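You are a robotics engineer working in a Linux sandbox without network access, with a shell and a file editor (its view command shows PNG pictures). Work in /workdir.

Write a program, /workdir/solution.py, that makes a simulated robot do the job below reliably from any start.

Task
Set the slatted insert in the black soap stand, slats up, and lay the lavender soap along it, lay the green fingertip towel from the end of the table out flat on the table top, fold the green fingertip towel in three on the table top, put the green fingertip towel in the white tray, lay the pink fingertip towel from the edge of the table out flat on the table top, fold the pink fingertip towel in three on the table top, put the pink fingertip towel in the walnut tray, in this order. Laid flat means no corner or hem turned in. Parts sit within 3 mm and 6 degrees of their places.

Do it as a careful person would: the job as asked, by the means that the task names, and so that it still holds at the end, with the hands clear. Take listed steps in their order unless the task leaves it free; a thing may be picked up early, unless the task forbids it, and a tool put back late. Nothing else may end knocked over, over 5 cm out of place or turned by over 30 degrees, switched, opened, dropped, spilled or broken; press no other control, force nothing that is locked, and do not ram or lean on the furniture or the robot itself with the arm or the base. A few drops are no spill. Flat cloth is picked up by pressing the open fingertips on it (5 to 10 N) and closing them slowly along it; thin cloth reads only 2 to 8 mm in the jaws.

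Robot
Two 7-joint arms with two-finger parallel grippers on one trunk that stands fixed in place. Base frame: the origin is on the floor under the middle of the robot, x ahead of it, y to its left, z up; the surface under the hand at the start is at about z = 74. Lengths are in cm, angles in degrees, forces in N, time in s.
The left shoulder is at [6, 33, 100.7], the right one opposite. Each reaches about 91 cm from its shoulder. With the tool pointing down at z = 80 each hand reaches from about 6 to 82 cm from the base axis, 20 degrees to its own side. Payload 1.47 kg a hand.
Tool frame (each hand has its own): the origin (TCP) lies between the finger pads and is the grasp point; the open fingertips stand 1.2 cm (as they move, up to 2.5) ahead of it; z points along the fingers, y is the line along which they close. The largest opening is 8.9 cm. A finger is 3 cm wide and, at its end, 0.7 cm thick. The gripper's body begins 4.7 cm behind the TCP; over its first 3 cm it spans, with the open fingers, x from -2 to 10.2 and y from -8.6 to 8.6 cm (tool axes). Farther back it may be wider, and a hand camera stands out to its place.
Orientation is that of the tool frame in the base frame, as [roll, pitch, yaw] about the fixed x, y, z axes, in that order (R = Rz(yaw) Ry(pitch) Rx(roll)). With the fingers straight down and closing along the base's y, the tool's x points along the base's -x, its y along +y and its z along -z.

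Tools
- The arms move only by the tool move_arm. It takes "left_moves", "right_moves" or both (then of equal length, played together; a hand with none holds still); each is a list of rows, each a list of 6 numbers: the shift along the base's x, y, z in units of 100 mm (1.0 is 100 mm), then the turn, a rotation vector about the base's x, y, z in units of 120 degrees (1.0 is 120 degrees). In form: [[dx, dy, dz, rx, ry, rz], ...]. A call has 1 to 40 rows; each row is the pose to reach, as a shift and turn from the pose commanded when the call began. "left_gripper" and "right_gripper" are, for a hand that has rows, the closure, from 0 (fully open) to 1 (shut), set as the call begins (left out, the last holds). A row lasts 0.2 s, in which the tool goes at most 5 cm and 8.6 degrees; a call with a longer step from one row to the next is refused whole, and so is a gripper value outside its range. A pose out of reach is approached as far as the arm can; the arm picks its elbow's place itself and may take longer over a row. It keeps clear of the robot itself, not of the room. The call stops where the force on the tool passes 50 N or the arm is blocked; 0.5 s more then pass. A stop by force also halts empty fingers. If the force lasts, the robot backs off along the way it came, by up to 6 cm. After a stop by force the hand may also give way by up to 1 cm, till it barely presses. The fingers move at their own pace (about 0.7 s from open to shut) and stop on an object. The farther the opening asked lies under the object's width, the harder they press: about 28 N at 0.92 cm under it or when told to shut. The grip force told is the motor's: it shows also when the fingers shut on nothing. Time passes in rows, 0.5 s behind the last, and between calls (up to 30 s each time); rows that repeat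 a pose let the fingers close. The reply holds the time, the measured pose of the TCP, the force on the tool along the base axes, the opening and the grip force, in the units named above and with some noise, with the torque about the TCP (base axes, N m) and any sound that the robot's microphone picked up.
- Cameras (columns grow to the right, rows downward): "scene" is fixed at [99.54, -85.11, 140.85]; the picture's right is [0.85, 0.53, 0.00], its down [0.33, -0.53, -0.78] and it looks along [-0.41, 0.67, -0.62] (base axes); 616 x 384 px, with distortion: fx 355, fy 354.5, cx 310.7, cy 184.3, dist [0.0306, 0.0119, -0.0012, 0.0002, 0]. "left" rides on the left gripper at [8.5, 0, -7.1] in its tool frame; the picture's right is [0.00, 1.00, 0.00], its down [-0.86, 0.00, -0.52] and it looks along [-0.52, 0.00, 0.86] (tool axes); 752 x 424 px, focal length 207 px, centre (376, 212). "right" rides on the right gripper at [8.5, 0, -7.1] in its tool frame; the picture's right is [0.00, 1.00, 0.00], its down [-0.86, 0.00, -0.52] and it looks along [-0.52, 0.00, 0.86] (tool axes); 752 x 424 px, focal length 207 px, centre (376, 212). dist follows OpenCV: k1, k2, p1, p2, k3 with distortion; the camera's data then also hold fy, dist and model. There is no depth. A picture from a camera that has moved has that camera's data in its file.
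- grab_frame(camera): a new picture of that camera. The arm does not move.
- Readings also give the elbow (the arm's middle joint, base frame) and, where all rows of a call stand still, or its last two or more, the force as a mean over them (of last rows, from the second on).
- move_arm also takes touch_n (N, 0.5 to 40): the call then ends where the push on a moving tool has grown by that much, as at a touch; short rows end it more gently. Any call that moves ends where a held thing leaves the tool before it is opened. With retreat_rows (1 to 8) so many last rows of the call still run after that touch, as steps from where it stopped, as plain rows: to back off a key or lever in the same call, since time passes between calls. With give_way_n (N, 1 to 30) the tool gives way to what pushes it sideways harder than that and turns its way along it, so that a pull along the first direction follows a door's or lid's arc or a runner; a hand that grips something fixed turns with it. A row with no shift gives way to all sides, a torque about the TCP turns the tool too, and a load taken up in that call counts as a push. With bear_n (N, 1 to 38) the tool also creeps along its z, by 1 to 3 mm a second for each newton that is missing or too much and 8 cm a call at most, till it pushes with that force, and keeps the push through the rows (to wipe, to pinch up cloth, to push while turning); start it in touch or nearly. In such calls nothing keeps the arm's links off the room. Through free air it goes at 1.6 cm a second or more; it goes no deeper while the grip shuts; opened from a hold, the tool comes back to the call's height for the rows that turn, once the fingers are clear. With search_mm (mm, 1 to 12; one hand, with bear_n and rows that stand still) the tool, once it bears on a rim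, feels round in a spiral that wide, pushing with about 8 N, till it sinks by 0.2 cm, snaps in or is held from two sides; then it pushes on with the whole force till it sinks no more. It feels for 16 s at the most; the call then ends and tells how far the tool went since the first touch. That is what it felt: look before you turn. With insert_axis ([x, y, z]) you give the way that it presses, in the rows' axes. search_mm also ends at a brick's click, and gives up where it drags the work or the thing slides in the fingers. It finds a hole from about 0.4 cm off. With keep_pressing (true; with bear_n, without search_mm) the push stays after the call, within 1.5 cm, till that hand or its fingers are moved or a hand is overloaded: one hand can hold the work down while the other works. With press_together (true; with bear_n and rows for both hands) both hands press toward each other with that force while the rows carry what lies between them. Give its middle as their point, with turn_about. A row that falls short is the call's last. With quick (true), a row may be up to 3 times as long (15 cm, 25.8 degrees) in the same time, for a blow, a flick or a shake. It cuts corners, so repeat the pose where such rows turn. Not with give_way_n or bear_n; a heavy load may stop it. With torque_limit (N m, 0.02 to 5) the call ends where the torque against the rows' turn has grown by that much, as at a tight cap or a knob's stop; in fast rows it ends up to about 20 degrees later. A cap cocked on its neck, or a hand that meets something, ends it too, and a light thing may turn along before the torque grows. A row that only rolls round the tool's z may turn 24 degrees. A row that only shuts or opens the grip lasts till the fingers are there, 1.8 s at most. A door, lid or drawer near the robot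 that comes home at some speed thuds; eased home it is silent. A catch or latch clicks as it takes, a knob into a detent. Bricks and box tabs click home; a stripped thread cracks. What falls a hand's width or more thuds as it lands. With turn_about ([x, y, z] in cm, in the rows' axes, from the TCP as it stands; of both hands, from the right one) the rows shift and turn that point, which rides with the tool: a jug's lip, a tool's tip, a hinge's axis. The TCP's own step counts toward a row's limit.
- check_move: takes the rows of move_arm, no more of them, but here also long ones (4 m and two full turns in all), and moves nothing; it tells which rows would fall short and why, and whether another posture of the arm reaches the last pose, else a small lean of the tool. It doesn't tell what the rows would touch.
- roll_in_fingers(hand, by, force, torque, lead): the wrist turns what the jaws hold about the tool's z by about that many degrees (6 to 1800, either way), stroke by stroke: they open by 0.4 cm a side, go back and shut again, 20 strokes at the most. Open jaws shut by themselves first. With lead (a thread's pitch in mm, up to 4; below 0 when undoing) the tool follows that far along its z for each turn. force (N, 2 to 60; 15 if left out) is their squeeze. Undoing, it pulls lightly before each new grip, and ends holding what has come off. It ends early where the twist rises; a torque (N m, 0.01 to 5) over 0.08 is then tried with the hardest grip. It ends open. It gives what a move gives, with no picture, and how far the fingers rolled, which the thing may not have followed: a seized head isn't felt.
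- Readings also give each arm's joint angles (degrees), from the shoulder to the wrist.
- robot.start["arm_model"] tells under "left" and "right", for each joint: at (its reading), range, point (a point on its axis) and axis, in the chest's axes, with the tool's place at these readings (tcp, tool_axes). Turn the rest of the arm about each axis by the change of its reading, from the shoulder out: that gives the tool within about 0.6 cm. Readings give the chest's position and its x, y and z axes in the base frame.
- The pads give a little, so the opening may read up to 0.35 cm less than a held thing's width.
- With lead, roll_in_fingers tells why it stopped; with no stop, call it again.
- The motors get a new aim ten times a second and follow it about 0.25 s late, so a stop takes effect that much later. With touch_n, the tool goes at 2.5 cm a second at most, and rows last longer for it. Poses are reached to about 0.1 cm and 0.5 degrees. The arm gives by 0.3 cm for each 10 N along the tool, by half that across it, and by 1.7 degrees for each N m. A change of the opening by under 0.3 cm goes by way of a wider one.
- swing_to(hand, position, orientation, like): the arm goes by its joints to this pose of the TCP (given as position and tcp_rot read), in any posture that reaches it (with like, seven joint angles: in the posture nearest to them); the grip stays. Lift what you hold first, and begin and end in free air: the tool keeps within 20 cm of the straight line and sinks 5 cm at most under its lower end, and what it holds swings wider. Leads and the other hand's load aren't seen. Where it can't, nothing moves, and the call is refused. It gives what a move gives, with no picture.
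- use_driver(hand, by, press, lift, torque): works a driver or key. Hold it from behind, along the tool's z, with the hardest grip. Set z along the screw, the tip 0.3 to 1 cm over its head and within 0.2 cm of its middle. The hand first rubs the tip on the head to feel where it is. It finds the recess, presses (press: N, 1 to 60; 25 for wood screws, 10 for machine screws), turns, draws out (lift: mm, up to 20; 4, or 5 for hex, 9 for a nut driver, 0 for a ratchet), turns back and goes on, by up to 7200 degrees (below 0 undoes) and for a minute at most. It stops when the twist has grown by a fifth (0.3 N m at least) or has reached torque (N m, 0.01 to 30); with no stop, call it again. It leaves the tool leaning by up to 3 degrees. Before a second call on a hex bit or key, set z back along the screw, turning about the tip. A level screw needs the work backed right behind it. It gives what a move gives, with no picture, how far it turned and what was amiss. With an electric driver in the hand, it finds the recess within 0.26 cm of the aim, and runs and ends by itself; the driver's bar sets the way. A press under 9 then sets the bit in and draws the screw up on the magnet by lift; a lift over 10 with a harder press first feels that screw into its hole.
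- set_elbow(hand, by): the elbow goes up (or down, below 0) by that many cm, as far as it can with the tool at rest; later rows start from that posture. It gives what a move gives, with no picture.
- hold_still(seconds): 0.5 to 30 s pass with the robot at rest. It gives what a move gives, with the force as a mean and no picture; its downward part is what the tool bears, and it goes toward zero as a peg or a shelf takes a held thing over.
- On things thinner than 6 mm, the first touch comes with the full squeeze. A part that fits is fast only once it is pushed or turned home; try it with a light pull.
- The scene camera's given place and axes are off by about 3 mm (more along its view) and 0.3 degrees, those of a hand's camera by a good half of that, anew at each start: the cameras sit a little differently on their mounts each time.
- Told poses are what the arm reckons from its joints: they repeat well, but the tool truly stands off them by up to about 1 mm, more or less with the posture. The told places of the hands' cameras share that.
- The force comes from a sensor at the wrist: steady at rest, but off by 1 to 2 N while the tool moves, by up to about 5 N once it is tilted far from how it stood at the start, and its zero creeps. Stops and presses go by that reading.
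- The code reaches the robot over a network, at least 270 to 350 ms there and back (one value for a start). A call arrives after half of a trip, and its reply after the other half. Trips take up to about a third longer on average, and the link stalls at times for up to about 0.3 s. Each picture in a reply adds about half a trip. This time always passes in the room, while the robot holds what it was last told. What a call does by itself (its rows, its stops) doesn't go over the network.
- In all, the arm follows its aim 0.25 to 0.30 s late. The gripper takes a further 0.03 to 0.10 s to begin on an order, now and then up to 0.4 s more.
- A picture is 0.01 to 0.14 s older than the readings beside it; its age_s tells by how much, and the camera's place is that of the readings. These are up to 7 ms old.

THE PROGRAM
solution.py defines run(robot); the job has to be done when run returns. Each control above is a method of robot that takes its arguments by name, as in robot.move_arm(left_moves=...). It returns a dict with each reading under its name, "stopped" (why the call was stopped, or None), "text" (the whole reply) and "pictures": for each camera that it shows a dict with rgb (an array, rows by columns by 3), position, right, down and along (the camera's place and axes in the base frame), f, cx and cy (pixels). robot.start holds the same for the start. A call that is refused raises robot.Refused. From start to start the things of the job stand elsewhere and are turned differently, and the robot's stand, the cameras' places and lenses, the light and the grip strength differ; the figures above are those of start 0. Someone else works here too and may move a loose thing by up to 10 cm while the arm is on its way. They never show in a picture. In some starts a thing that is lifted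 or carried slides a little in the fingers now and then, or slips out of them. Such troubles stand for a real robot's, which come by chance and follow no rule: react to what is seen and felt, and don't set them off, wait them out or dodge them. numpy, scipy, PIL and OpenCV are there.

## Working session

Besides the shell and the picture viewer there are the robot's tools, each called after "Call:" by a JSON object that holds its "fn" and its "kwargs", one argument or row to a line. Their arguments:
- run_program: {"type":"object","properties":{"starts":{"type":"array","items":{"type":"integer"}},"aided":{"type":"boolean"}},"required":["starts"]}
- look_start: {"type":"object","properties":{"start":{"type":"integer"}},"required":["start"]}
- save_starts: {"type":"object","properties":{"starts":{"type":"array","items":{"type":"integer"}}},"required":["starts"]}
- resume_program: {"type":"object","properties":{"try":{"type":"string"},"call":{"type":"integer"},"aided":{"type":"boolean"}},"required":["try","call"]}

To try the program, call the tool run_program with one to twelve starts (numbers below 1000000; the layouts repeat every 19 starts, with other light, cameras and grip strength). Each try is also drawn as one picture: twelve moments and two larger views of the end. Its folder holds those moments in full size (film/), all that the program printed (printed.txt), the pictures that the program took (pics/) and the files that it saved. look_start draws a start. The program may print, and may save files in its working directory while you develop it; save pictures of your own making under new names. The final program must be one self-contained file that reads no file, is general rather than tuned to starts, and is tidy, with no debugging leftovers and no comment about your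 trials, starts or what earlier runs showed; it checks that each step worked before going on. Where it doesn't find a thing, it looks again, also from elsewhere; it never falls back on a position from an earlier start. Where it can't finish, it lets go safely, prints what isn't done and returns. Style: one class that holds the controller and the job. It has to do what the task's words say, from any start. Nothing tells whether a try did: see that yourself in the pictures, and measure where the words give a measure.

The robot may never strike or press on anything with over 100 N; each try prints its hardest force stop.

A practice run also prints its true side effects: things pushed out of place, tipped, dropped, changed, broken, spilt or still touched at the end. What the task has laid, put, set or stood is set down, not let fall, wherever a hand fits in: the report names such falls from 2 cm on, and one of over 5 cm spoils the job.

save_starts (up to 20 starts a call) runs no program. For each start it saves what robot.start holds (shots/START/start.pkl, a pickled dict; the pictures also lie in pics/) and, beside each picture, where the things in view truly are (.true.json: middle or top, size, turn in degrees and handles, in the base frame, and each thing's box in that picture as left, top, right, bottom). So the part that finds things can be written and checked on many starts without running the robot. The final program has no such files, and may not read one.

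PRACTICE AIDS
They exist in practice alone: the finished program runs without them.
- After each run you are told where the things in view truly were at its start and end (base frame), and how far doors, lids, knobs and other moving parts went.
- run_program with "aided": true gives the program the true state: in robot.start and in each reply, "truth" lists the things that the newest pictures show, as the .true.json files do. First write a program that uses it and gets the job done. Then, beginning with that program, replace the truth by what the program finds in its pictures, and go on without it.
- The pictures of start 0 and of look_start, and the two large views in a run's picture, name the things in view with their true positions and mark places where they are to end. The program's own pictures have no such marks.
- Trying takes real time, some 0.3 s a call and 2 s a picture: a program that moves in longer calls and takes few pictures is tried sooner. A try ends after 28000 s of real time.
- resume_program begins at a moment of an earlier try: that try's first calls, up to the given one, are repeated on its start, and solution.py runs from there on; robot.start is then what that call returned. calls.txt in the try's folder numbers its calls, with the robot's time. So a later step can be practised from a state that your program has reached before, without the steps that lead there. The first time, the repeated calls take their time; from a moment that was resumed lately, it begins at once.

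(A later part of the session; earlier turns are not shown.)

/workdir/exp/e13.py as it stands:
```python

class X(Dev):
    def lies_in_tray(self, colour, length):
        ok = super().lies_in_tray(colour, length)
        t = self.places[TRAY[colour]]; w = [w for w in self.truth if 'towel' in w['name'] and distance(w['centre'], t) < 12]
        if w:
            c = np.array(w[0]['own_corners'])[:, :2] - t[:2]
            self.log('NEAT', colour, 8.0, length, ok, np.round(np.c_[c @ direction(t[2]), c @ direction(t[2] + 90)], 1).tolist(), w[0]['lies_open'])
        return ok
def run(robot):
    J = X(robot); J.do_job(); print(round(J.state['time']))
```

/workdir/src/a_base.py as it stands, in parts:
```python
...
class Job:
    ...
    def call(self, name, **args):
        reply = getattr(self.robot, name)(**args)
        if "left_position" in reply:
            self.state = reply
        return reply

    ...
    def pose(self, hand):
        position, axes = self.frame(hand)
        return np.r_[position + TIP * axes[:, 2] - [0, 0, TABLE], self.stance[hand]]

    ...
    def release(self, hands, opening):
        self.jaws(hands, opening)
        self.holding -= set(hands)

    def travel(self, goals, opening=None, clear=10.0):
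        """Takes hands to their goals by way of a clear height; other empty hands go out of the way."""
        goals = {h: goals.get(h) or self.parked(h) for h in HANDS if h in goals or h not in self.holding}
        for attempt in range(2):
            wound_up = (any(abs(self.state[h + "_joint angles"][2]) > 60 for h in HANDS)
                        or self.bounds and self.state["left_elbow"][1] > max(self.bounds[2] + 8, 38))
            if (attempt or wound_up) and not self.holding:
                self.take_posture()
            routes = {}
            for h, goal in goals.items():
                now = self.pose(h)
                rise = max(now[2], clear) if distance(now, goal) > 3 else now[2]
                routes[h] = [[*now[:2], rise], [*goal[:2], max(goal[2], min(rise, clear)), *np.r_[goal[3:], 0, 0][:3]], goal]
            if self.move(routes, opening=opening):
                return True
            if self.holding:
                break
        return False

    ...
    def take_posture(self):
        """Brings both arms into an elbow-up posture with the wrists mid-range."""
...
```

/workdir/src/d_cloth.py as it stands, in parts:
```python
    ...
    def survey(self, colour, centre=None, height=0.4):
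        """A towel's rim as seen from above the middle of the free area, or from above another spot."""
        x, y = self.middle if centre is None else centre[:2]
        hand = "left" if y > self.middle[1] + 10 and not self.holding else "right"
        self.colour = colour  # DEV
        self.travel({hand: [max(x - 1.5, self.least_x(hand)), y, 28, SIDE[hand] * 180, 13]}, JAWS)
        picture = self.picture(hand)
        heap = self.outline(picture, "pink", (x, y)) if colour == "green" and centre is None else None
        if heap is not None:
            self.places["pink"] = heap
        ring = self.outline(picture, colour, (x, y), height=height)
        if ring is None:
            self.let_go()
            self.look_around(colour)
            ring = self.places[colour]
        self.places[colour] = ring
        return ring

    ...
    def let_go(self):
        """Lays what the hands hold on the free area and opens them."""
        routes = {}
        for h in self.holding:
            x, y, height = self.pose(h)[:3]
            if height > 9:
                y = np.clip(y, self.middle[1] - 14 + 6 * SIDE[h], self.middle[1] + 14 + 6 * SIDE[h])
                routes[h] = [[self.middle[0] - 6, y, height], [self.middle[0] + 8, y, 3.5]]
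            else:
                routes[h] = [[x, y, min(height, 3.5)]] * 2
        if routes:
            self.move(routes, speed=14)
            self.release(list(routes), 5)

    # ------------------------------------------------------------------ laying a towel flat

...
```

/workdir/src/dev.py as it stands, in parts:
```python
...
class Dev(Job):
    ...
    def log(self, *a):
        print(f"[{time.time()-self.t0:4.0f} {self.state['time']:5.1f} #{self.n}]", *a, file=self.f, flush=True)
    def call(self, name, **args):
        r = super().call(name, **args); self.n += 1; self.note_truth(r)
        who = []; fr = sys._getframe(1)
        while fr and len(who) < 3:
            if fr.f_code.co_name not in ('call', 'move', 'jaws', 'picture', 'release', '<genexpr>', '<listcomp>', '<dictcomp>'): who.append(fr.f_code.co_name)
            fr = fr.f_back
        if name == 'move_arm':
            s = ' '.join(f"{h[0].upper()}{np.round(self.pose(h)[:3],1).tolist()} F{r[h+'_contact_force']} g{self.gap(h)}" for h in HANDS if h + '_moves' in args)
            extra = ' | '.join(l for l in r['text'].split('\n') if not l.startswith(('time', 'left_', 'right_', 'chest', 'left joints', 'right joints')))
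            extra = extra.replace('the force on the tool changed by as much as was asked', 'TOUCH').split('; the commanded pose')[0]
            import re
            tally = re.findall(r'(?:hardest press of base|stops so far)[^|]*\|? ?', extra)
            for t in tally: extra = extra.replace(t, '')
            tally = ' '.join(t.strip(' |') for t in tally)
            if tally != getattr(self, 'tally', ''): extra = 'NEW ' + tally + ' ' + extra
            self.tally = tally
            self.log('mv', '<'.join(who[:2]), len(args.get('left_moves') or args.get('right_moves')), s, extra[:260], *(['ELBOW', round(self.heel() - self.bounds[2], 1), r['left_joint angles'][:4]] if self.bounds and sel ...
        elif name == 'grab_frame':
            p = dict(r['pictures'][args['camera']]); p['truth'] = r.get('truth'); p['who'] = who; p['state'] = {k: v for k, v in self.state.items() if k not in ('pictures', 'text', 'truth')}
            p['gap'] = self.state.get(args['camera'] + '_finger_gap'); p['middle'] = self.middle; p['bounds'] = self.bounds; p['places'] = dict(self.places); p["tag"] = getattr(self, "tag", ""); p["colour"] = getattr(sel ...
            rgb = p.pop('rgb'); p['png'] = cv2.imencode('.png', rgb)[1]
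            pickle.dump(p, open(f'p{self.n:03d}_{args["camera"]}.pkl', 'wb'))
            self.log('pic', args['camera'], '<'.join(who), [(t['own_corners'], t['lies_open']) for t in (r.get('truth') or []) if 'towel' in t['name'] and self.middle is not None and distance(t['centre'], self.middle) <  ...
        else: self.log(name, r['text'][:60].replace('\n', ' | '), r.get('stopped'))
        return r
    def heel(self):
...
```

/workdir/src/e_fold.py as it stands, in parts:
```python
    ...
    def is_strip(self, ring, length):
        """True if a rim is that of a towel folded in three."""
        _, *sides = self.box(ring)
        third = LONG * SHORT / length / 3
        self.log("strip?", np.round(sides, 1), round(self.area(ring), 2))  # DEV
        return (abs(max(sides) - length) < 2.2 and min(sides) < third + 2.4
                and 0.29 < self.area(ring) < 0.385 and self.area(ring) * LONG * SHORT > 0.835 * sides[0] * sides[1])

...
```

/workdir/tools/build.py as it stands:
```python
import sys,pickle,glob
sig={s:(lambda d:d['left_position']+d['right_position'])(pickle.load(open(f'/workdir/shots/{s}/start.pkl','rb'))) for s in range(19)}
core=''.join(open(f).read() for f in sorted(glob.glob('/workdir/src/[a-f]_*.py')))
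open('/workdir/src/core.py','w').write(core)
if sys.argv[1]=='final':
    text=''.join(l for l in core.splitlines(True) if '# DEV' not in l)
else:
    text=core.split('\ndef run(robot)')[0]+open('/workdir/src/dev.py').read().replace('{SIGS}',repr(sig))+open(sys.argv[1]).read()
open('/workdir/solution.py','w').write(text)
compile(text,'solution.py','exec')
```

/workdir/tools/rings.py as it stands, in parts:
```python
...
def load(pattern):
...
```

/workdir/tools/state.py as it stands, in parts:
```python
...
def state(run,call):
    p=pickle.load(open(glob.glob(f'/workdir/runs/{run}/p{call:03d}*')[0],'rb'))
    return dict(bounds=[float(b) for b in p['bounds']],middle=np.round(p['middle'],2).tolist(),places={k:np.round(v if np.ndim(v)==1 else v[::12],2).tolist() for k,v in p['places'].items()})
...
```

View /workdir/view/a.png

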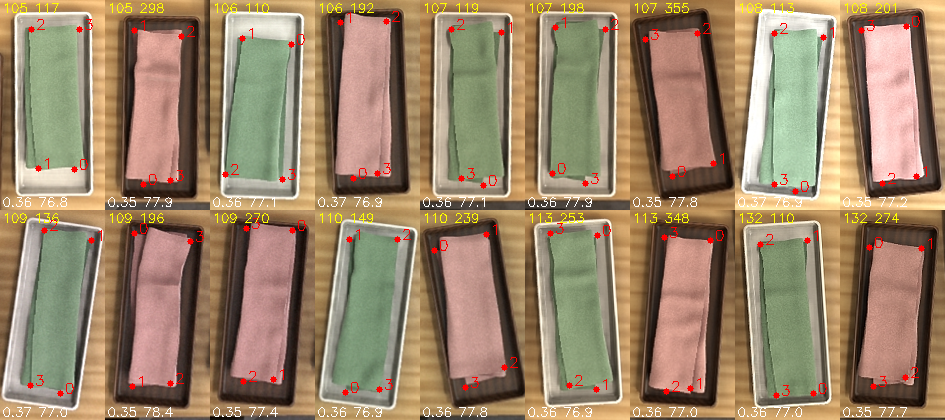

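```bash
cd /workdir && for s in 105 113 132; do echo == $s; grep -c "NEW" runs/032_start$s/log.txt; grep -c ELBOW runs/032_start$s/log.txt; done; f=$(grep -l "79 N" runs/032_*/log.txt); echo $f; grep -n "#7[6-9]\]\|#8[0-9]\]\|#9[0-8]\]" $f | cut -c1-420; cat $(dirname $f)/printed.txt | head
```

```text
== 105
0
3
== 113
0
13
== 132
7
16
runs/032_start132/log.txt
115:[ 302 172.6 #76] mv carry<lay_by_hem 16 L[29.3, -8.0, 1.3] F[1.3, -1.3, 2.6] g0.45 R[29.4, -33.6, 1.3] F[1.6, 0.4, 4.6] g0.45 
116:[ 308 175.2 #77] mv lay_by_hem<lay_flat 3 L[29.3, -7.8, 1.2] F[0.5, -0.1, -0.4] g4.48 R[29.5, -33.6, 1.4] F[0.0, 0.1, -0.1] g4.44 
117:[ 312 178.9 #78] mv travel<survey 14 L[49.5, 17.3, 25.0] F[0.3, -0.3, -0.2] g8.89 R[37.7, -20.8, 27.8] F[0.1, 0.5, 0.3] g8.86 
118:[ 313 178.9 #79] pic right survey<lay_flat<put_away [([[24.9, -6.2, 74.4], [25.2, -35.3, 74.5], [52.0, -35.3, 74.3], [51.4, -5.4, 74.7]], 1.0)]
119:[ 314 178.9 #79] flat? [29.4 26.3 29.1 26.3] 0.5 0.97
120:[ 317 183.2 #80] mv travel<pinch 14 L[43.5, -7.6, 2.0] F[0.8, -0.5, -0.3] g3.46 R[44.1, -33.5, 2.0] F[-0.2, 0.3, -0.2] g3.53 
121:[ 320 185.1 #81] mv pinch<fold_in_three 5 L[43.5, -7.4, 0.5] F[0.7, -0.1, 1.2] g3.46 R[44.1, -33.5, 0.5] F[0.1, 0.2, 2.5] g3.53 stopped in row 5 (right hand): TOUCH
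122:[ 323 186.7 #82] mv pinch<fold_in_three 4 L[43.5, -7.4, 0.4] F[0.3, 0.3, 4.5] g3.46 R[44.1, -33.5, 0.4] F[-1.4, 0.0, 6.7] g3.57 
123:[ 337 192.9 #83] mv pinch<fold_in_three 3 L[43.6, -7.5, 0.4] F[0.7, -0.5, 6.4] g0.66 R[44.2, -33.4, 0.4] F[-0.3, 0.3, 6.4] g0.59 
124:[ 348 196.2 #84] mv carry<fold_in_three 12 L[28.1, -7.6, 1.4] F[1.0, -0.6, 1.9] g0.45 R[28.6, -33.8, 1.4] F[0.5, 0.6, 2.0] g0.59 
125:[ 353 198.1 #85] mv fold_in_three<put_away 3 L[28.0, -7.6, 1.2] F[0.1, 0.0, 0.3] g4.55 R[28.5, -33.8, 1.4] F[0.2, 0.5, 0.4] g4.48 
126:[ 357 201.7 #86] mv travel<look_at_tray 14 L[45.6, 12.4, 22.5] F[0.1, -0.3, -0.6] g8.89 R[43.8, -62.6, 24.8] F[0.1, 0.5, 0.1] g8.89 NEW hardest press of base, trunk or arm so far: 79 N stops so far: 1 the left forearm leant on something, up to 80 N | stopped in row 13 (left hand): the arm was blocked ELBOW 16.5 [105.2, -18.3, -70.2, 118.4]
127:[ 358 203.8 #87] swing_to time: 203.8 | left_position: [45.37, 12.31, 99.44] | left_tcp_ro stopped (left hand): the arm was blocked (forearm on something outside); the commanded pose is now the measured one
128:[ 361 206.4 #88] swing_to time: 206.4 | left_position: [45.36, 12.31, 99.45] | left_tcp_ro None
129:[ 363 209.3 #89] mv travel<look_at_tray 13 L[47.9, 15.0, 24.5] F[0.2, -0.7, -0.6] g8.89 R[45.7, -54.0, 27.7] F[-1.2, 0.2, -0.4] g8.89 NEW hardest press of base, trunk or arm so far: 79 N stops so far: 3 the left forearm leant on something, up to 52 N | stopped in row 11 (left hand): the arm was blocked (forearm on something outside) ELBOW 16.6 [103.7, -16.9, -72.8, 114.1]
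130:[ 364 209.3 #90] pic right look_at_tray<locate_tray<put_in_tray [([[28.1, -5.8, 74.3], [28.4, -35.5, 74.5], [37.2, -35.2, 75.9], [36.8, -6.0, 76.0]], 0.36)]
131:[ 364 209.3 #90] tray white tray 0.82 [ 48.5  -68.25   5.  ]
132:[ 366 211.3 #91] swing_to time: 211.3 | left_position: [47.66, 14.6, 101.33] | left_tcp_ro stopped (left hand): the arm was blocked (forearm on something outside); the commanded pose is now the measured one
133:[ 367 213.1 #92] swing_to time: 213.1 | left_position: [47.68, 14.69, 101.35] | left_tcp_r None
134:[ 369 214.8 #93] mv travel<survey 4 L[49.4, 17.1, 25.0] F[0.9, -0.5, -0.2] g8.89 R[38.0, -20.8, 28.0] F[0.2, 0.1, -0.2] g8.89 NEW hardest press of base, trunk or arm so far: 79 N stops so far: 4 the left forearm leant on something, up to 28 N |  ELBOW 16.5 [102.6, -15.7, -75.3, 112.2]
135:[ 370 214.8 #94] pic right survey<put_in_tray<put_away [([[28.1, -5.8, 74.3], [28.4, -35.5, 74.5], [37.2, -35.2, 75.9], [36.8, -6.0, 76.0]], 0.36)]
136:[ 370 214.8 #94] strip? [ 9.7 30.3] 0.33
137:[ 371 217.5 #95] swing_to time: 217.5 | left_position: [49.04, 17.0, 101.86] | left_tcp_ro stopped (left hand): the arm was blocked (forearm on something outside); the commanded pose is now the measured one
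138:[ 373 219.7 #96] swing_to time: 219.7 | left_position: [49.05, 16.98, 101.88] | left_tcp_r None
139:[ 375 222.3 #97] mv travel<pinch 8 L[49.5, 17.3, 25.0] F[0.2, -0.4, -0.2] g8.01 R[33.0, -32.7, 3.2] F[0.2, 0.4, 0.3] g8.01 NEW hardest press of base, trunk or arm so far: 79 N stops so far: 5  ELBOW 14.4 [98.9, -11.8, -73.7, 112.0]
140:[ 377 224.7 #98] mv pinch<scoop_up 7 R[33.1, -32.8, 0.2] F[0.3, 0.3, 2.3] g8.01 stopped in row 7 (right hand): TOUCH ELBOW 14.4 [99.0, -11.7, -73.7, 112.0]
711
```

```bash
cd /workdir && python3 - <<'E'
import glob,pickle,numpy as np
for s in (132,113):
    print(s)
    for f in sorted(glob.glob(f'runs/032_start{s}/p*.pkl')):
        p=pickle.load(open(f,'rb')); st=p['state']
        if p['who'][0] in('survey','look_at_tray') and int(f.split('/')[-1][1:4])<150: print(f.split('/')[-1][1:4],p['tag'],np.round(st['left_position']),np.round(st['left_joint angles']),np.round(st['left_elbow']))
E
grep -h "ELBOW" runs/032_start113/log.txt runs/032_start105/log.txt | sed 's/ F\[[^]]*\]//g' | cut -c1-200; cat tools/state.py; cat tools/mk.sh
```

```text
132
048  [ 57.  11. 104.] [ 18.   5.   8. 102.  -7.  61.  29.] [ 13.  30. 129.]
059 trail [53. -3. 84.] [ 19.  33.  22.  95. -14.  55.  11.] [ 24.  25. 123.]
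069 doubled [ 49.  17. 101.] [  6.  -3.  14. 113.   1.  70.  19.] [  9.  31. 130.]
079 hem [ 50.  17. 101.] [ 74.  -5. -53. 112.  -4.  71.  23.] [ 10.  33. 130.]
090 fold [ 48.  15. 101.] [104. -17. -73. 114. -18.  72.  36.] [ 12.  39. 129.]
094 fold [ 49.  17. 101.] [103. -16. -75. 112. -16.  72.  32.] [ 12.  38. 129.]
110 tray [ 49.  17. 101.] [ 17.  -3.   3. 112.   0.  71.  20.] [ 10.  32. 130.]
112 tray [ 49.   7. 104.] [ 23.  -4.  11. 112.  -7.  61.  37.] [  8.  31. 130.]
119 trail [53. -2. 84.] [ 12.  33.  29.  96. -18.  55.  13.] [ 25.  26. 123.]
123 trail [ 49.  18. 101.] [ -6.  -4.  24. 113.   2.  71.  18.] [  9.  31. 130.]
130 trail [53. -2. 85.] [ 12.  34.  30.  96. -20.  55.  14.] [ 25.  26. 123.]
140 doubled [ 49.  18. 102.] [ -3.  -4.  22. 113.   1.  71.  18.] [  9.  31. 130.]
113
051  [ 56.  11. 104.] [ 16.   4.  10. 102.  -7.  62.  29.] [ 13.  30. 130.]
058 trail [53. -2. 84.] [ 20.  32.  20.  96. -12.  54.   9.] [ 24.  24. 123.]
068 doubled [ 49.  18. 101.] [  8.  -4.  12. 113.   1.  70.  18.] [  9.  32. 130.]
075 trail [54. -2. 84.] [ 11.  35.  32.  95. -21.  56.  15.] [ 26.  27. 122.]
085 doubled [ 49.  18. 102.] [ -4.  -4.  23. 113.   2.  70.  18.] [  9.  31. 130.]
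095 trail [ 49.  18. 101.] [ 12.  -4.   7. 114.   1.  70.  19.] [  9.  32. 130.]
105 trail [ 49.  18. 101.] [ 20.  -4.  -1. 114.   0.  70.  19.] [  9.  32. 130.]
115 trail [ 49.  18. 101.] [ 30.  -3. -10. 113.  -1.  70.  21.] [  9.  32. 130.]
125 trail [ 49.  18. 101.] [ 37.  -4. -17. 113.  -1.  70.  21.] [ 10.  32. 130.]
132 trail [53. -2. 84.] [42. 30. -7. 96.  4. 53. -1.] [ 21.  20. 123.]
142 doubled [ 49.  18. 101.] [ 32.  -4. -12. 113.  -1.  70.  20.] [  9.  32. 130.]
[1150 597.5 #236] mv travel<look_at_tray 15 L[49.2, 17.7, 25.0] g8.84 R[46.5, -68.3, 28.0] g8.88  ELBOW 11.0 [76.3, -6.2, -54.6, 113.0]
[1153 601.8 #238] mv travel<survey 13 L[49.3, 17.6, 25.0] g8.84 R[38.0, -20.3, 28.0] g8.88  ELBOW 11.0 [76.3, -6.2, -54.3, 113.1]
[1156 604.9 #240] mv travel<pinch 8 L[49.3, 17.6, 25.0] g8.04 R[32.7, -32.4, 3.2] g8.0  ELBOW 11.0 [76.3, -6.3, -54.2, 113.1]
[1159 607.6 #241] mv pinch<scoop_up 8 R[32.8, -32.3, 0.1] g8.0 stopped in row 8 (right hand): TOUCH ELBOW 11.0 [76.3, -6.3, -54.2, 113.1]
[1162 609.5 #242] mv pinch<scoop_up 3 R[32.9, -32.4, 0.5] g5.08  ELBOW 11.0 [76.3, -6.3, -54.2, 113.1]
[1170 611.9 #243] mv pinch<scoop_up 3 R[32.9, -32.3, 0.5] g3.04  ELBOW 11.0 [76.3, -6.3, -54.2, 113.1]
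[1178 614.0 #244] mv pinch<scoop_up 3 R[32.9, -32.2, 0.7] g1.32  ELBOW 11.0 [76.3, -6.3, -54.2, 113.1]
[1185 615.7 #245] mv carry<scoop_up 4 R[32.4, -26.4, 9.7] g1.12  ELBOW 11.0 [76.3, -6.2, -54.2, 113.1]
[1209 621.2 #246] mv carry<lay_in_tray 23 R[18.6, -69.8, 32.0] g1.08  ELBOW 11.1 [76.2, -6.3, -54.2, 113.1]
[1238 628.5 #247] mv carry<lay_in_tray 32 R[57.5, -67.2, 2.3] g1.04  ELBOW 11.0 [76.2, -6.2, -54.2, 113.1]
[1243 630.4 #248] mv lay_in_tray<put_in_tray 3 R[57.6, -67.1, 2.3] g4.56  ELBOW 11.0 [76.2, -6.2, -54.2, 113.1]
[1916 873.7 #334] mv travel<look_at_tray 15 L[49.2, 18.8, 25.0] g8.88 R[42.0, -49.1, 28.0] g8.88  ELBOW 10.9 [63.2, -6.2, -43.1, 114.1]
[2020 907.8 #347] mv travel<look_at_tray 15 L[49.2, 18.7, 25.0] g8.88 R[41.4, -48.6, 28.1] g8.88  ELBOW 10.8 [63.1, -6.1, -42.9, 113.9]
[ 413 232.6 #98] mv travel<look_at_tray 14 L[42.1, 32.1, 25.0] g8.88 R[52.0, -52.3, 28.0] g8.83  ELBOW 12.0 [59.9, -35.6, -46.4, 129.8]
[ 904 425.1 #168] mv carry<draw_taut 12 L[33.5, 11.4, 27.0] g0.55 R[33.4, -15.8, 26.7] g0.48  ELBOW 12.2 [-78.2, 42.0, 133.1, 128.3]
[ 910 427.1 #169] mv draw_taut<lay_doubled 11 L[33.5, 13.3, 27.0] g0.6 R[33.5, -17.9, 26.8] g0.48 stopped in row 6 (left hand): TOUCH ELBOW 14.1 [-80.6, 45.3, 134.1, 129.8]
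import sys,glob,pickle,numpy as np
def state(run,call):
    p=pickle.load(open(glob.glob(f'/workdir/runs/{run}/p{call:03d}*')[0],'rb'))
    return dict(bounds=[float(b) for b in p['bounds']],middle=np.round(p['middle'],2).tolist(),places={k:np.round(v if np.ndim(v)==1 else v[::12],2).tolist() for k,v in p['places'].items()})
if __name__=='__main__': print('DATA =',state(sys.argv[1],int(sys.argv[2])))
#!/bin/bash
# usage: mk.sh datafile colour 'python statement'
cd /workdir; cat exp/$1.py exp/carry.py > exp/e12.py; printf 'def run(robot):\n    J = X(robot); J.rejoin(DATA)\n    ring = J.survey("%s", height=1.6); %s\n' "$2" "$3" >> exp/e12.py; python3 tools/build.py exp/e12.py
```

View /workdir/runs/032_start132/film.png

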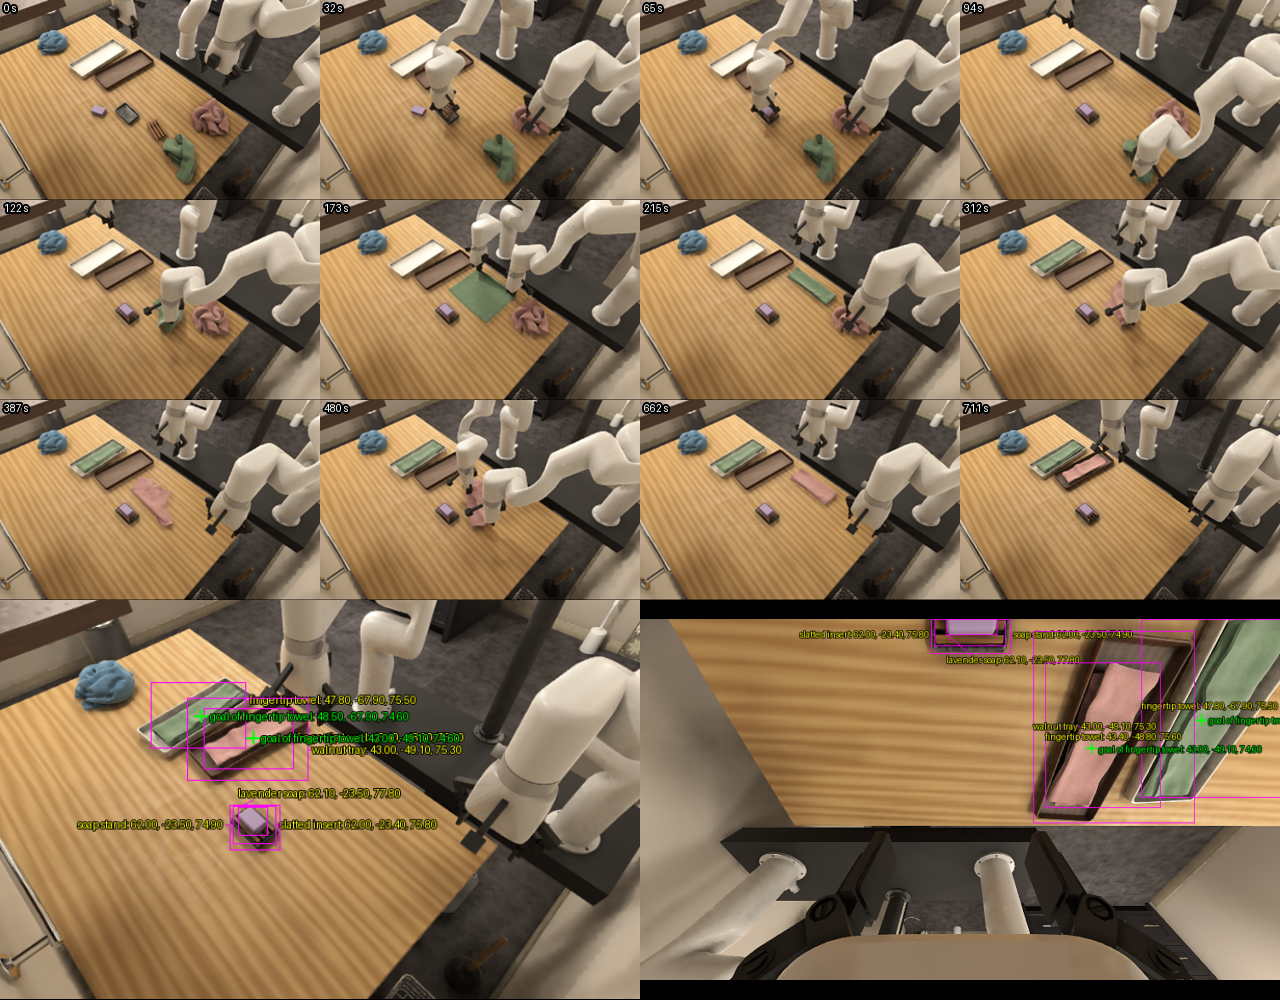

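```bash
cd /workdir && cat > tools/t_swivel.py <<'E'
import glob,pickle,numpy as np,sys,collections
from scipy.spatial.transform import Rotation as R
def sw(st,h):
    s=np.array([6,33 if h=='left' else -33]); ax=R.from_euler('xyz',st[h+'_tcp_rot'],degrees=True).as_matrix()
    w=np.array(st[h+'_position'])-22*ax[:,2]; d=w[:2]-s; d/=np.linalg.norm(d)
    return (np.array(st[h+'_elbow'])[:2]-s)@[-d[1],d[0]]*(1 if h=='left' else -1)
D=collections.defaultdict(list)
for d in sorted(glob.glob(sys.argv[1])):
    for f in sorted(glob.glob(d+'/p*.pkl')):
        p=pickle.load(open(f,'rb')); st=p['state']
        D[p['who'][0],p['tag'][:7],p['who'][1]=='open_out'].append((sw(st,'left'),sw(st,'right')))
        if d.endswith('105') and 140<int(f.split('/')[-1][1:4])<175: print(f,p['tag'],np.round(st['left_position']),np.round(st['left_joint angles']),np.round(st['left_elbow']),round(sw(st,'left'),1))
for k,v in D.items(): v=np.array(v); print(k,len(v),np.round(np.percentile(v[:,0],[0,10,50,90,100]),1),np.round(np.percentile(v[:,1],[0,10,50,90,100]),1))
E
python3 tools/t_swivel.py 'runs/032_*'; grep "#15[6-9]\]\|#16[0-9]\]" runs/032_start105/log.txt | sed 's/ F\[[^]]*\]//g' | cut -c1-160
```

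```text
runs/032_start105/p141_right.pkl trail [59. 13. 84.] [-16.  34.  44. 102. -28.  56.   4.] [ 26.  35. 123.] 8.8
runs/032_start105/p153_right.pkl doubled [ 42.  33. 101.] [-41. -28.  34. 131.  16.  74. -14.] [  0.  24. 129.] -8.8
runs/032_start105/p160_right.pkl trail [58. 13. 84.] [-34.  53.  72. 100. -54.  69.  19.] [ 29.  42. 117.] 17.1
('look_around', '', False) 18 [-2.  -1.7 -1.2 -1.  -1. ] [1.1 1.1 1.2 2.1 4.1]
('look_closely', '', False) 63 [-4.4 -0.8  0.9  7.1  8.3] [-8.9 -3.8 -0.5  2.8  8.8]
('seat_part', '', False) 20 [-1.4 -0.3  0.7  3.6  8.2] [-4.5 -3.8 -0.5  3.4  8.8]
('survey', '', False) 8 [-1.8 -0.7  0.2  0.3  0.3] [-0.2  0.5  2.   5.6  8.7]
('survey', 'trail', True) 49 [-5.4 -2.4  1.6  6.7 17.1] [-6.8 -5.6 -2.9  1.4  3.1]
('survey', 'doubled', False) 39 [-8.8 -3.1 -0.1  4.6  8.8] [-6.2 -5.  -2.9  1.2  2.9]
('survey', 'hem', False) 32 [ 0.   1.   2.9  6.9 11. ] [-4.1 -2.7 -1.1  1.6  2.5]
('look_at_tray', 'fold', False) 18 [ 2.   2.3  5.8 11.2 14. ] [-1.1  2.5  8.6 16.8 24.6]
('survey', 'fold', False) 18 [ 1.7  2.   4.9  9.6 12. ] [-8.4 -4.1 -1.4  1.2  6.7]
('look_at_tray', 'tray', False) 18 [-0.1 -0.1  3.1  5.7  6.3] [-1.3 -0.4  3.5  9.8 14. ]
('survey', 'tray', False) 10 [-2.4 -1.8  0.3  3.7  3.7] [-0.2 -0.   2.6  8.2  8.5]
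('survey', 'trail', False) 28 [-6.3 -0.7  0.6  3.7  5.4] [-6.1 -5.5 -4.4  1.6  2.9]
('look_closely', 'tray', False) 8 [-1.4 -0.5  2.4  6.1  6.2] [-5.9 -5.4 -2.7  6.9 13.4]
('survey', 'clear', False) 2 [0.  0.2 0.8 1.5 1.6] [-2.9 -2.5 -0.7  1.1  1.5]
[ 810 390.4 #156] mv pinch<pinch_either_way 3 L[54.2, 10.4, 0.8] g0.65 
[ 825 396.3 #157] mv carry<trail 25 L[32.5, -24.1, 37.8] g0.55 
[ 834 400.4 #158] mv carry<trail 16 L[58.5, 12.6, 8.0] g0.55 
[ 842 404.0 #159] mv travel<survey 10 R[43.0, -5.3, 28.0] g8.88 
[ 843 404.0 #160] pic right survey<open_out<lay_flat [([[46.4, -20.9, 75.2], [43.2, 0.6, 74.9], [57.3, 13.2, 81.5], [41.7, -0.3, 74.6]], 0.39)]
[ 844 404.0 #160] trailed 35.8 60
[ 849 406.8 #161] mv travel<pinch 7 R[44.8, -11.5, 2.0] g4.49 
[ 853 408.7 #162] mv pinch<pinch_either_way 5 R[44.7, -11.4, 0.7] g4.49 stopped in row 5 (right hand): TOUCH
[ 859 410.9 #163] mv pinch<pinch_either_way 3 R[44.7, -11.4, 0.6] g0.2 
[ 867 413.6 #164] mv pinch<pinch_either_way 3 R[44.7, -11.4, 0.7] g4.49 
[ 876 417.1 #165] mv travel<pinch 13 R[44.6, -11.6, 1.7] g4.49 
[ 881 418.9 #166] mv pinch<pinch_either_way 4 R[44.7, -11.5, 0.4] g4.51 stopped in row 4 (right hand): TOUCH
[ 892 421.7 #167] mv pinch<pinch_either_way 3 R[44.7, -11.5, 0.4] g0.48 
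[ 904 425.1 #168] mv carry<draw_taut 12 L[33.5, 11.4, 27.0] g0.55 R[33.4, -15.8, 26.7] g0.48  ELBOW 12.2 [-78.2, 42.0, 133.1, 128.3]
[ 910 427.1 #169] mv draw_taut<lay_doubled 11 L[33.5, 13.3, 27.0] g0.6 R[33.5, -17.9, 26.8] g0.48 stopped in row 6 (left hand): TOUCH ELBOW 14.1 [-80.6, 45.3, 1
[ 910 427.1 #169] drawn 31.27148018380618
```

```bash
cd /workdir && python3 - <<'E'
p='src/d_cloth.py'; s=open(p).read()
s=s.replace('''"""Lays what the hands hold on the free area and opens them."""''','''"""Lays what the hands hold on the free area, opens them and undoes the drift of the elbows."""''')
s=s.replace("""            self.release(list(routes), 5)
""","""            self.release(list(routes), 5)
        self.take_posture()
""")
open(p,'w').write(s)
p='src/e_fold.py'; s=open(p).read()
s=s.replace("""        self.let_go()
        self.take_posture()
        for name""","""        self.let_go()
        for name""")
open(p,'w').write(s)
p='src/a_base.py'; s=open(p).read()
s=s.replace("max(self.bounds[2] + 8, 38)","max(self.bounds[2] + 8, 35.5)")
open(p,'w').write(s)
p='src/dev.py'; s=open(p).read()
s=s.replace("""        else: self.log(name, r['text'][:60].replace('\\n', ' | '), r.get('stopped'))""","""        else: self.log(name, args.get('hand'), r.get('stopped'), 'NEW' if 'leant' in r['text'] else '')""")
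s=s.replace("""        r = super().call(name, **args); self.n += 1""","""        if name == 'swing_to': self.log('preswing', args['hand'], np.round(self.pose(args['hand'])[:3]), np.round(self.state[args['hand'] + '_joint angles']), np.round(self.state[args['hand'] + '_elbow']))
        try: r = super().call(name, **args)
        except self.robot.Refused as e: self.log('REFUSED', name, str(e)[:200]); raise
        self.n += 1""")
open(p,'w').write(s)
E
python3 tools/build.py exp/e13.py; grep -n "REFUSED" -B3 -A3 solution.py | cut -c1-200; grep "in tray\|strip" runs/032_start107/log.txt runs/032_start109/log.txt | cut -c1-140
```

```text
950-    def call(self, name, **args):
951-        if name == 'swing_to': self.log('preswing', args['hand'], np.round(self.pose(args['hand'])[:3]), np.round(self.state[args['hand'] + '_joint angles']), np.round(self.state[args['hand'] + '_
952-        try: r = super().call(name, **args)
953:        except self.robot.Refused as e: self.log('REFUSED', name, str(e)[:200]); raise
954-        self.n += 1; self.note_truth(r)
955-        who = []; fr = sys._getframe(1)
956-        while fr and len(who) < 3:
runs/032_start107/log.txt:[ 427 248.2 #105] strip? [ 9.8 30.3] 0.33
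runs/032_start107/log.txt:[ 551 287.3 #119] in tray? 1.32 0.05 -0.71
runs/032_start107/log.txt:[ 551 287.3 #119] strip? [30.7 11.1] 0.35
runs/032_start107/log.txt:[ 974 457.8 #184] strip? [ 9.6 30.5] 0.33
runs/032_start107/log.txt:[1071 496.2 #198] in tray? 1.27 0.4 -0.92
runs/032_start107/log.txt:[1071 496.2 #198] strip? [30.5 10. ] 0.34
runs/032_start107/log.txt:[2128 890.9 #344] strip? [10.8 27.3] 0.34
runs/032_start107/log.txt:[2236 921.4 #355] in tray? 0.97 0.05 -1.59
runs/032_start107/log.txt:[2236 921.4 #355] strip? [27.4 10.2] 0.32
runs/032_start109/log.txt:[ 509 280.4 #122] strip? [ 9.7 30.5] 0.33
runs/032_start109/log.txt:[ 618 319.1 #136] in tray? 1.31 0.31 -0.47
runs/032_start109/log.txt:[ 618 319.1 #136] strip? [30.5 10.7] 0.35
runs/032_start109/log.txt:[ 890 443.2 #183] strip? [10.  30.6] 0.34
runs/032_start109/log.txt:[ 993 482.1 #196] in tray? 0.97 0.1 -1.12
runs/032_start109/log.txt:[ 993 482.1 #196] strip? [30.1 10.8] 0.33
runs/032_start109/log.txt:[1445 661.8 #259] strip? [10.1 30.6] 0.34
runs/032_start109/log.txt:[1553 694.8 #270] in tray? 0.97 0.03 -0.5
runs/032_start109/log.txt:[1553 694.8 #270] strip? [29.9  9.9] 0.33
```

```bash
cd /workdir && sed -i 's/> 0.835 \* sides/> 0.83 * sides/' src/e_fold.py && python3 tools/build.py exp/e13.py
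```

```text
(no output)
```

Call:
{"fn": "run_program", "kwargs": {
  "starts": [132,151,170,189,124,111],
  "aided": true
}}

```text
start 132: the program ran to its end; ended at 527 s after 216 calls; force stops 0; side effects: none; picture: runs/033_start132/film.png
truly, at the start (base frame, cm): slatted insert middle [57.6, -6.4, 74.8], turned 76.0 degrees; lavender soap middle [71.3, -34.7, 75.1], turned -65.0 degrees; fingertip towel middle [58.7, 10.3, 76.5], its own corners [[63.6, 9.5, 74.3], [58.5, 1.4, 74.3], [51.8, 2.4, 74.3], [66.7, 14.6, 74.3]], 23% lying open; table top top [65.0, -45.5, 74.0], turned -90.0 degrees; tray white top [48.5, -67.9, 74.6], turned 4.0 degrees; fingertip towel middle [35.0, 8.2, 76.0], its own corners [[38.3, 15.8, 74.3], [44.0, 7.9, 74.3], [23.0, 3.2, 74.3], [36.1, 13.4, 76.7]], 34% lying open; tray walnut top [43.0, -49.1, 74.6], turned -4.0 degrees; walnut tray middle [43.0, -49.1, 75.3], turned -4.0 degrees; soap stand middle [62.0, -23.5, 74.9], turned -90.0 degrees
truly, at the end (base frame, cm): slatted insert middle [62.0, -23.5, 75.8], turned 91.0 degrees; lavender soap middle [62.0, -23.6, 77.8], turned 90.0 degrees; fingertip towel middle [48.2, -68.7, 75.5], its own corners [[60.8, -63.5, 76.4], [60.9, -72.9, 74.9], [34.2, -73.0, 75.1], [35.1, -66.5, 76.8]], 37% lying open; table top top [65.0, -45.5, 74.0], turned -90.0 degrees; tray white top [48.5, -67.9, 74.6], turned 4.0 degrees; fingertip towel middle [42.5, -49.3, 75.6], its own corners [[54.6, -44.1, 74.9], [55.6, -53.7, 76.5], [29.9, -53.4, 76.8], [28.4, -44.9, 75.0]], 35% lying open; tray walnut top [43.0, -49.1, 74.6], turned -4.0 degrees; soap stand middle [62.0, -23.5, 74.9], turned -90.0 degrees; walnut tray middle [43.0, -49.1, 75.3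], turned -4.0 degrees
527

start 151: the program ran to its end; ended at 586 s after 240 calls; force stops 0; side effects: none; picture: runs/033_start151/film.png
truly, at the start (base frame, cm): slatted insert middle [57.6, -6.4, 74.8], turned 76.0 degrees; lavender soap middle [71.3, -34.7, 75.1], turned -65.0 degrees; fingertip towel middle [58.7, 10.4, 76.5], its own corners [[63.6, 9.6, 74.3], [58.5, 1.5, 74.3], [51.8, 2.4, 74.3], [66.7, 14.7, 74.3]], 23% lying open; table top top [65.0, -45.5, 74.0], turned -90.0 degrees; tray white top [48.5, -67.9, 74.6], turned 4.0 degrees; fingertip towel middle [35.0, 8.2, 76.0], its own corners [[38.3, 15.8, 74.3], [44.0, 7.9, 74.3], [23.0, 3.2, 74.3], [36.1, 13.5, 76.7]], 34% lying open; tray walnut top [43.1, -49.1, 74.6], turned -4.0 degrees; walnut tray middle [43.1, -49.1, 75.3], turned -4.0 degrees; soap stand middle [62.0, -23.5, 74.9], turned -90.0 degrees
truly, at the end (base frame, cm): slatted insert middle [62.0, -23.5, 75.8], turned 90.0 degrees; lavender soap middle [62.0, -23.5, 77.8], turned 90.0 degrees; fingertip towel middle [47.8, -68.1, 75.5], its own corners [[61.3, -62.7, 76.4], [33.0, -65.6, 77.3], [33.6, -74.1, 74.9], [62.7, -71.4, 74.9]], 35% lying open; table top top [65.0, -45.5, 74.0], turned -90.0 degrees; tray white top [48.5, -67.9, 74.6], turned 4.0 degrees; fingertip towel middle [42.9, -49.0, 75.6], its own corners [[56.9, -44.6, 74.9], [27.8, -45.5, 75.1], [28.7, -52.7, 76.5], [56.9, -53.6, 76.5]], 35% lying open; tray walnut top [43.1, -49.1, 74.6], turned -4.0 degrees; soap stand middle [62.0, -23.5, 74.9], turned -90.0 degrees; walnut tray middle [43.1, -49.1, 75.3], turned -4.0 degrees
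586

start 170: the program ran to its end; ended at 576 s after 233 calls; force stops 0; side effects: none; picture: runs/033_start170/film.png
truly, at the start (base frame, cm): slatted insert middle [57.6, -6.4, 74.8], turned 76.0 degrees; lavender soap middle [71.3, -34.7, 75.1], turned -65.0 degrees; fingertip towel middle [58.7, 10.4, 76.5], its own corners [[63.6, 9.6, 74.3], [58.5, 1.5, 74.3], [51.8, 2.4, 74.3], [66.7, 14.7, 74.3]], 23% lying open; table top top [65.0, -45.5, 74.0], turned -90.0 degrees; tray white top [48.5, -67.9, 74.6], turned 4.0 degrees; fingertip towel middle [35.0, 8.2, 76.0], its own corners [[38.3, 15.8, 74.3], [44.0, 7.9, 74.3], [23.0, 3.2, 74.3], [36.1, 13.5, 76.7]], 34% lying open; tray walnut top [43.1, -49.1, 74.6], turned -4.0 degrees; white tray middle [48.5, -67.9, 75.3], turned 4.0 degrees; walnut tray middle [43.1, -49.1, 75.3], turned -4.0 degrees; soap stand middle [62.0, -23.5, 74.9], turned -90.0 degrees
truly, at the end (base frame, cm): slatted insert middle [62.0, -23.5, 75.8], turned 91.0 degrees; lavender soap middle [62.1, -23.4, 77.8], turned 91.0 degrees; fingertip towel middle [48.5, -68.5, 75.6], its own corners [[33.8, -72.7, 74.9], [63.1, -72.3, 75.0], [61.9, -63.1, 76.4], [33.9, -66.6, 76.5]], 36% lying open; table top top [65.0, -45.5, 74.0], turned -90.0 degrees; tray white top [48.5, -67.9, 74.6], turned 4.0 degrees; fingertip towel middle [42.9, -48.9, 75.6], its own corners [[56.5, -54.4, 76.6], [28.4, -50.6, 76.9], [28.1, -44.9, 74.9], [57.5, -45.7, 74.9]], 35% lying open; tray walnut top [43.1, -49.1, 74.6], turned -4.0 degrees; soap stand middle [62.0, -23.5, 74.9], turned -90.0 degrees; walnut tray middle [43.1, -49.1, 75.3], turned -4.0 degrees
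576

start 189: the program ran to its end; ended at 565 s after 228 calls; force stops 0; side effects: none; picture: runs/033_start189/film.png
truly, at the start (base frame, cm): slatted insert middle [57.6, -6.4, 74.8], turned 76.0 degrees; lavender soap middle [71.3, -34.7, 75.1], turned -65.0 degrees; fingertip towel middle [58.7, 10.4, 76.5], its own corners [[63.6, 9.6, 74.3], [58.5, 1.5, 74.3], [51.8, 2.4, 74.3], [66.7, 14.7, 74.3]], 23% lying open; table top top [65.0, -45.5, 74.0], turned -90.0 degrees; tray white top [48.5, -67.9, 74.6], turned 4.0 degrees; fingertip towel middle [35.0, 8.2, 76.0], its own corners [[38.3, 15.8, 74.3], [44.0, 7.9, 74.3], [23.0, 3.2, 74.3], [36.1, 13.5, 76.7]], 34% lying open; tray walnut top [43.1, -49.1, 74.6], turned -4.0 degrees; soap stand middle [62.0, -23.5, 74.9], turned -90.0 degrees; walnut tray middle [43.1, -49.1, 75.3], turned -4.0 degrees; white tray middle [48.5, -67.9, 75.3], turned 4.0 degrees
truly, at the end (base frame, cm): slatted insert middle [62.0, -23.7, 75.8], turned 90.0 degrees; lavender soap middle [62.1, -23.5, 77.8], turned 90.0 degrees; fingertip towel middle [48.9, -68.2, 75.5], its own corners [[35.7, -73.2, 74.9], [35.5, -65.3, 76.7], [61.3, -63.1, 76.6], [62.0, -72.8, 74.9]], 36% lying open; table top top [65.0, -45.5, 74.0], turned -90.0 degrees; tray white top [48.5, -67.9, 74.6], turned 4.0 degrees; fingertip towel middle [43.2, -48.8, 75.6], its own corners [[56.9, -54.0, 76.5], [28.7, -50.9, 76.8], [28.1, -45.0, 74.9], [57.5, -45.0, 74.9]], 35% lying open; tray walnut top [43.1, -49.1, 74.6], turned -4.0 degrees; soap stand middle [62.0, -23.5, 74.9], turned -90.0 degrees; walnut tray middle [43.1, -49.1, 75.3], turned -4.0 degrees
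564

start 124: the program ran to its end; ended at 478 s after 200 calls; force stops 0; side effects: none; picture: runs/033_start124/film.png
truly, at the start (base frame, cm): slatted insert middle [79.4, 6.1, 74.8], turned -123.0 degrees; lavender soap middle [63.7, -19.5, 75.1], turned 12.0 degrees; fingertip towel middle [63.7, 25.4, 76.5], its own corners [[68.5, 24.6, 74.3], [63.5, 16.5, 74.3], [56.8, 17.4, 74.3], [71.7, 29.7, 74.3]], 23% lying open; table top top [70.0, -30.5, 74.0], turned -90.0 degrees; tray white top [53.6, -52.1, 74.6], turned 0.0 degrees; fingertip towel middle [40.0, 23.2, 76.0], its own corners [[43.3, 30.8, 74.3], [49.0, 22.9, 74.3], [28.0, 18.2, 74.3], [41.1, 28.5, 76.7]], 34% lying open; tray walnut top [46.4, -34.8, 74.6], turned -1.0 degrees; walnut tray middle [46.4, -34.8, 75.3], turned -1.0 degrees; soap stand middle [67.0, -8.5, 74.9], turned -90.0 degrees
truly, at the end (base frame, cm): slatted insert middle [67.1, -8.5, 75.8], turned -90.0 degrees; lavender soap middle [67.1, -8.4, 77.8], turned 91.0 degrees; fingertip towel middle [53.2, -52.7, 75.6], its own corners [[38.9, -56.5, 74.9], [40.2, -49.2, 76.4], [66.5, -48.1, 76.6], [65.5, -57.7, 74.9]], 35% lying open; table top top [70.0, -30.5, 74.0], turned -90.0 degrees; tray white top [53.6, -52.1, 74.6], turned 0.0 degrees; fingertip towel middle [47.5, -35.2, 75.5], its own corners [[33.8, -30.5, 74.9], [35.0, -40.2, 76.6], [60.0, -39.8, 76.5], [60.4, -29.6, 74.9]], 35% lying open; tray walnut top [46.4, -34.8, 74.6], turned -1.0 degrees; walnut tray middle [46.4, -34.8, 75.3], turned -1.0 degrees; soap stand middle [67.0, -8.5, 74.9], turned -90.0 degrees; white tray middle [53.6, -52.1, 75.3], turned 0.0 degrees
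478

start 111: the program ran to its end; ended at 847 s after 343 calls; force stops 0; side effects: none; picture: runs/033_start111/film.png
truly, at the start (base frame, cm): slatted insert middle [57.8, 4.4, 74.8], turned -104.0 degrees; lavender soap middle [71.4, -23.4, 75.1], turned -45.0 degrees; fingertip towel middle [63.7, 25.4, 76.5], its own corners [[68.5, 24.6, 74.3], [63.5, 16.5, 74.3], [56.8, 17.4, 74.3], [71.7, 29.7, 74.3]], 23% lying open; table top top [70.0, -30.5, 74.0], turned -90.0 degrees; tray white top [49.0, -53.4, 74.6], turned -8.0 degrees; fingertip towel middle [44.2, 26.4, 76.0], its own corners [[47.2, 34.3, 74.3], [53.9, 25.6, 74.3], [31.8, 23.1, 74.3], [45.5, 31.4, 75.5]], 35% lying open; tray walnut top [47.3, -31.2, 74.6], turned -5.0 degrees; walnut tray middle [47.3, -31.2, 75.3], turned -5.0 degrees; soap stand middle [67.0, -8.5, 74.9], turned -90.0 degrees
truly, at the end (base frame, cm): slatted insert middle [67.1, -8.5, 75.8], turned -90.0 degrees; lavender soap middle [67.1, -8.5, 77.8], turned 90.0 degrees; fingertip towel middle [49.2, -53.7, 75.5], its own corners [[33.4, -53.9, 74.9], [62.2, -59.8, 74.9], [63.9, -50.9, 76.7], [35.3, -50.0, 77.1]], 37% lying open; table top top [70.0, -30.5, 74.0], turned -90.0 degrees; tray white top [49.0, -53.4, 74.6], turned -8.0 degrees; fingertip towel middle [47.4, -31.0, 75.5], its own corners [[61.2, -36.2, 76.8], [32.9, -33.7, 76.6], [33.2, -25.6, 74.9], [62.4, -27.4, 75.1]], 36% lying open; tray walnut top [47.3, -31.2, 74.6], turned -5.0 degrees; walnut tray middle [47.3, -31.2, 75.3], turned -5.0 degrees; soap stand middle [67.0, -8.5, 74.9], turned -90.0 degrees; white tray middle [49.0, -53.4, 75.3], turned -8.0 degrees
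847
```

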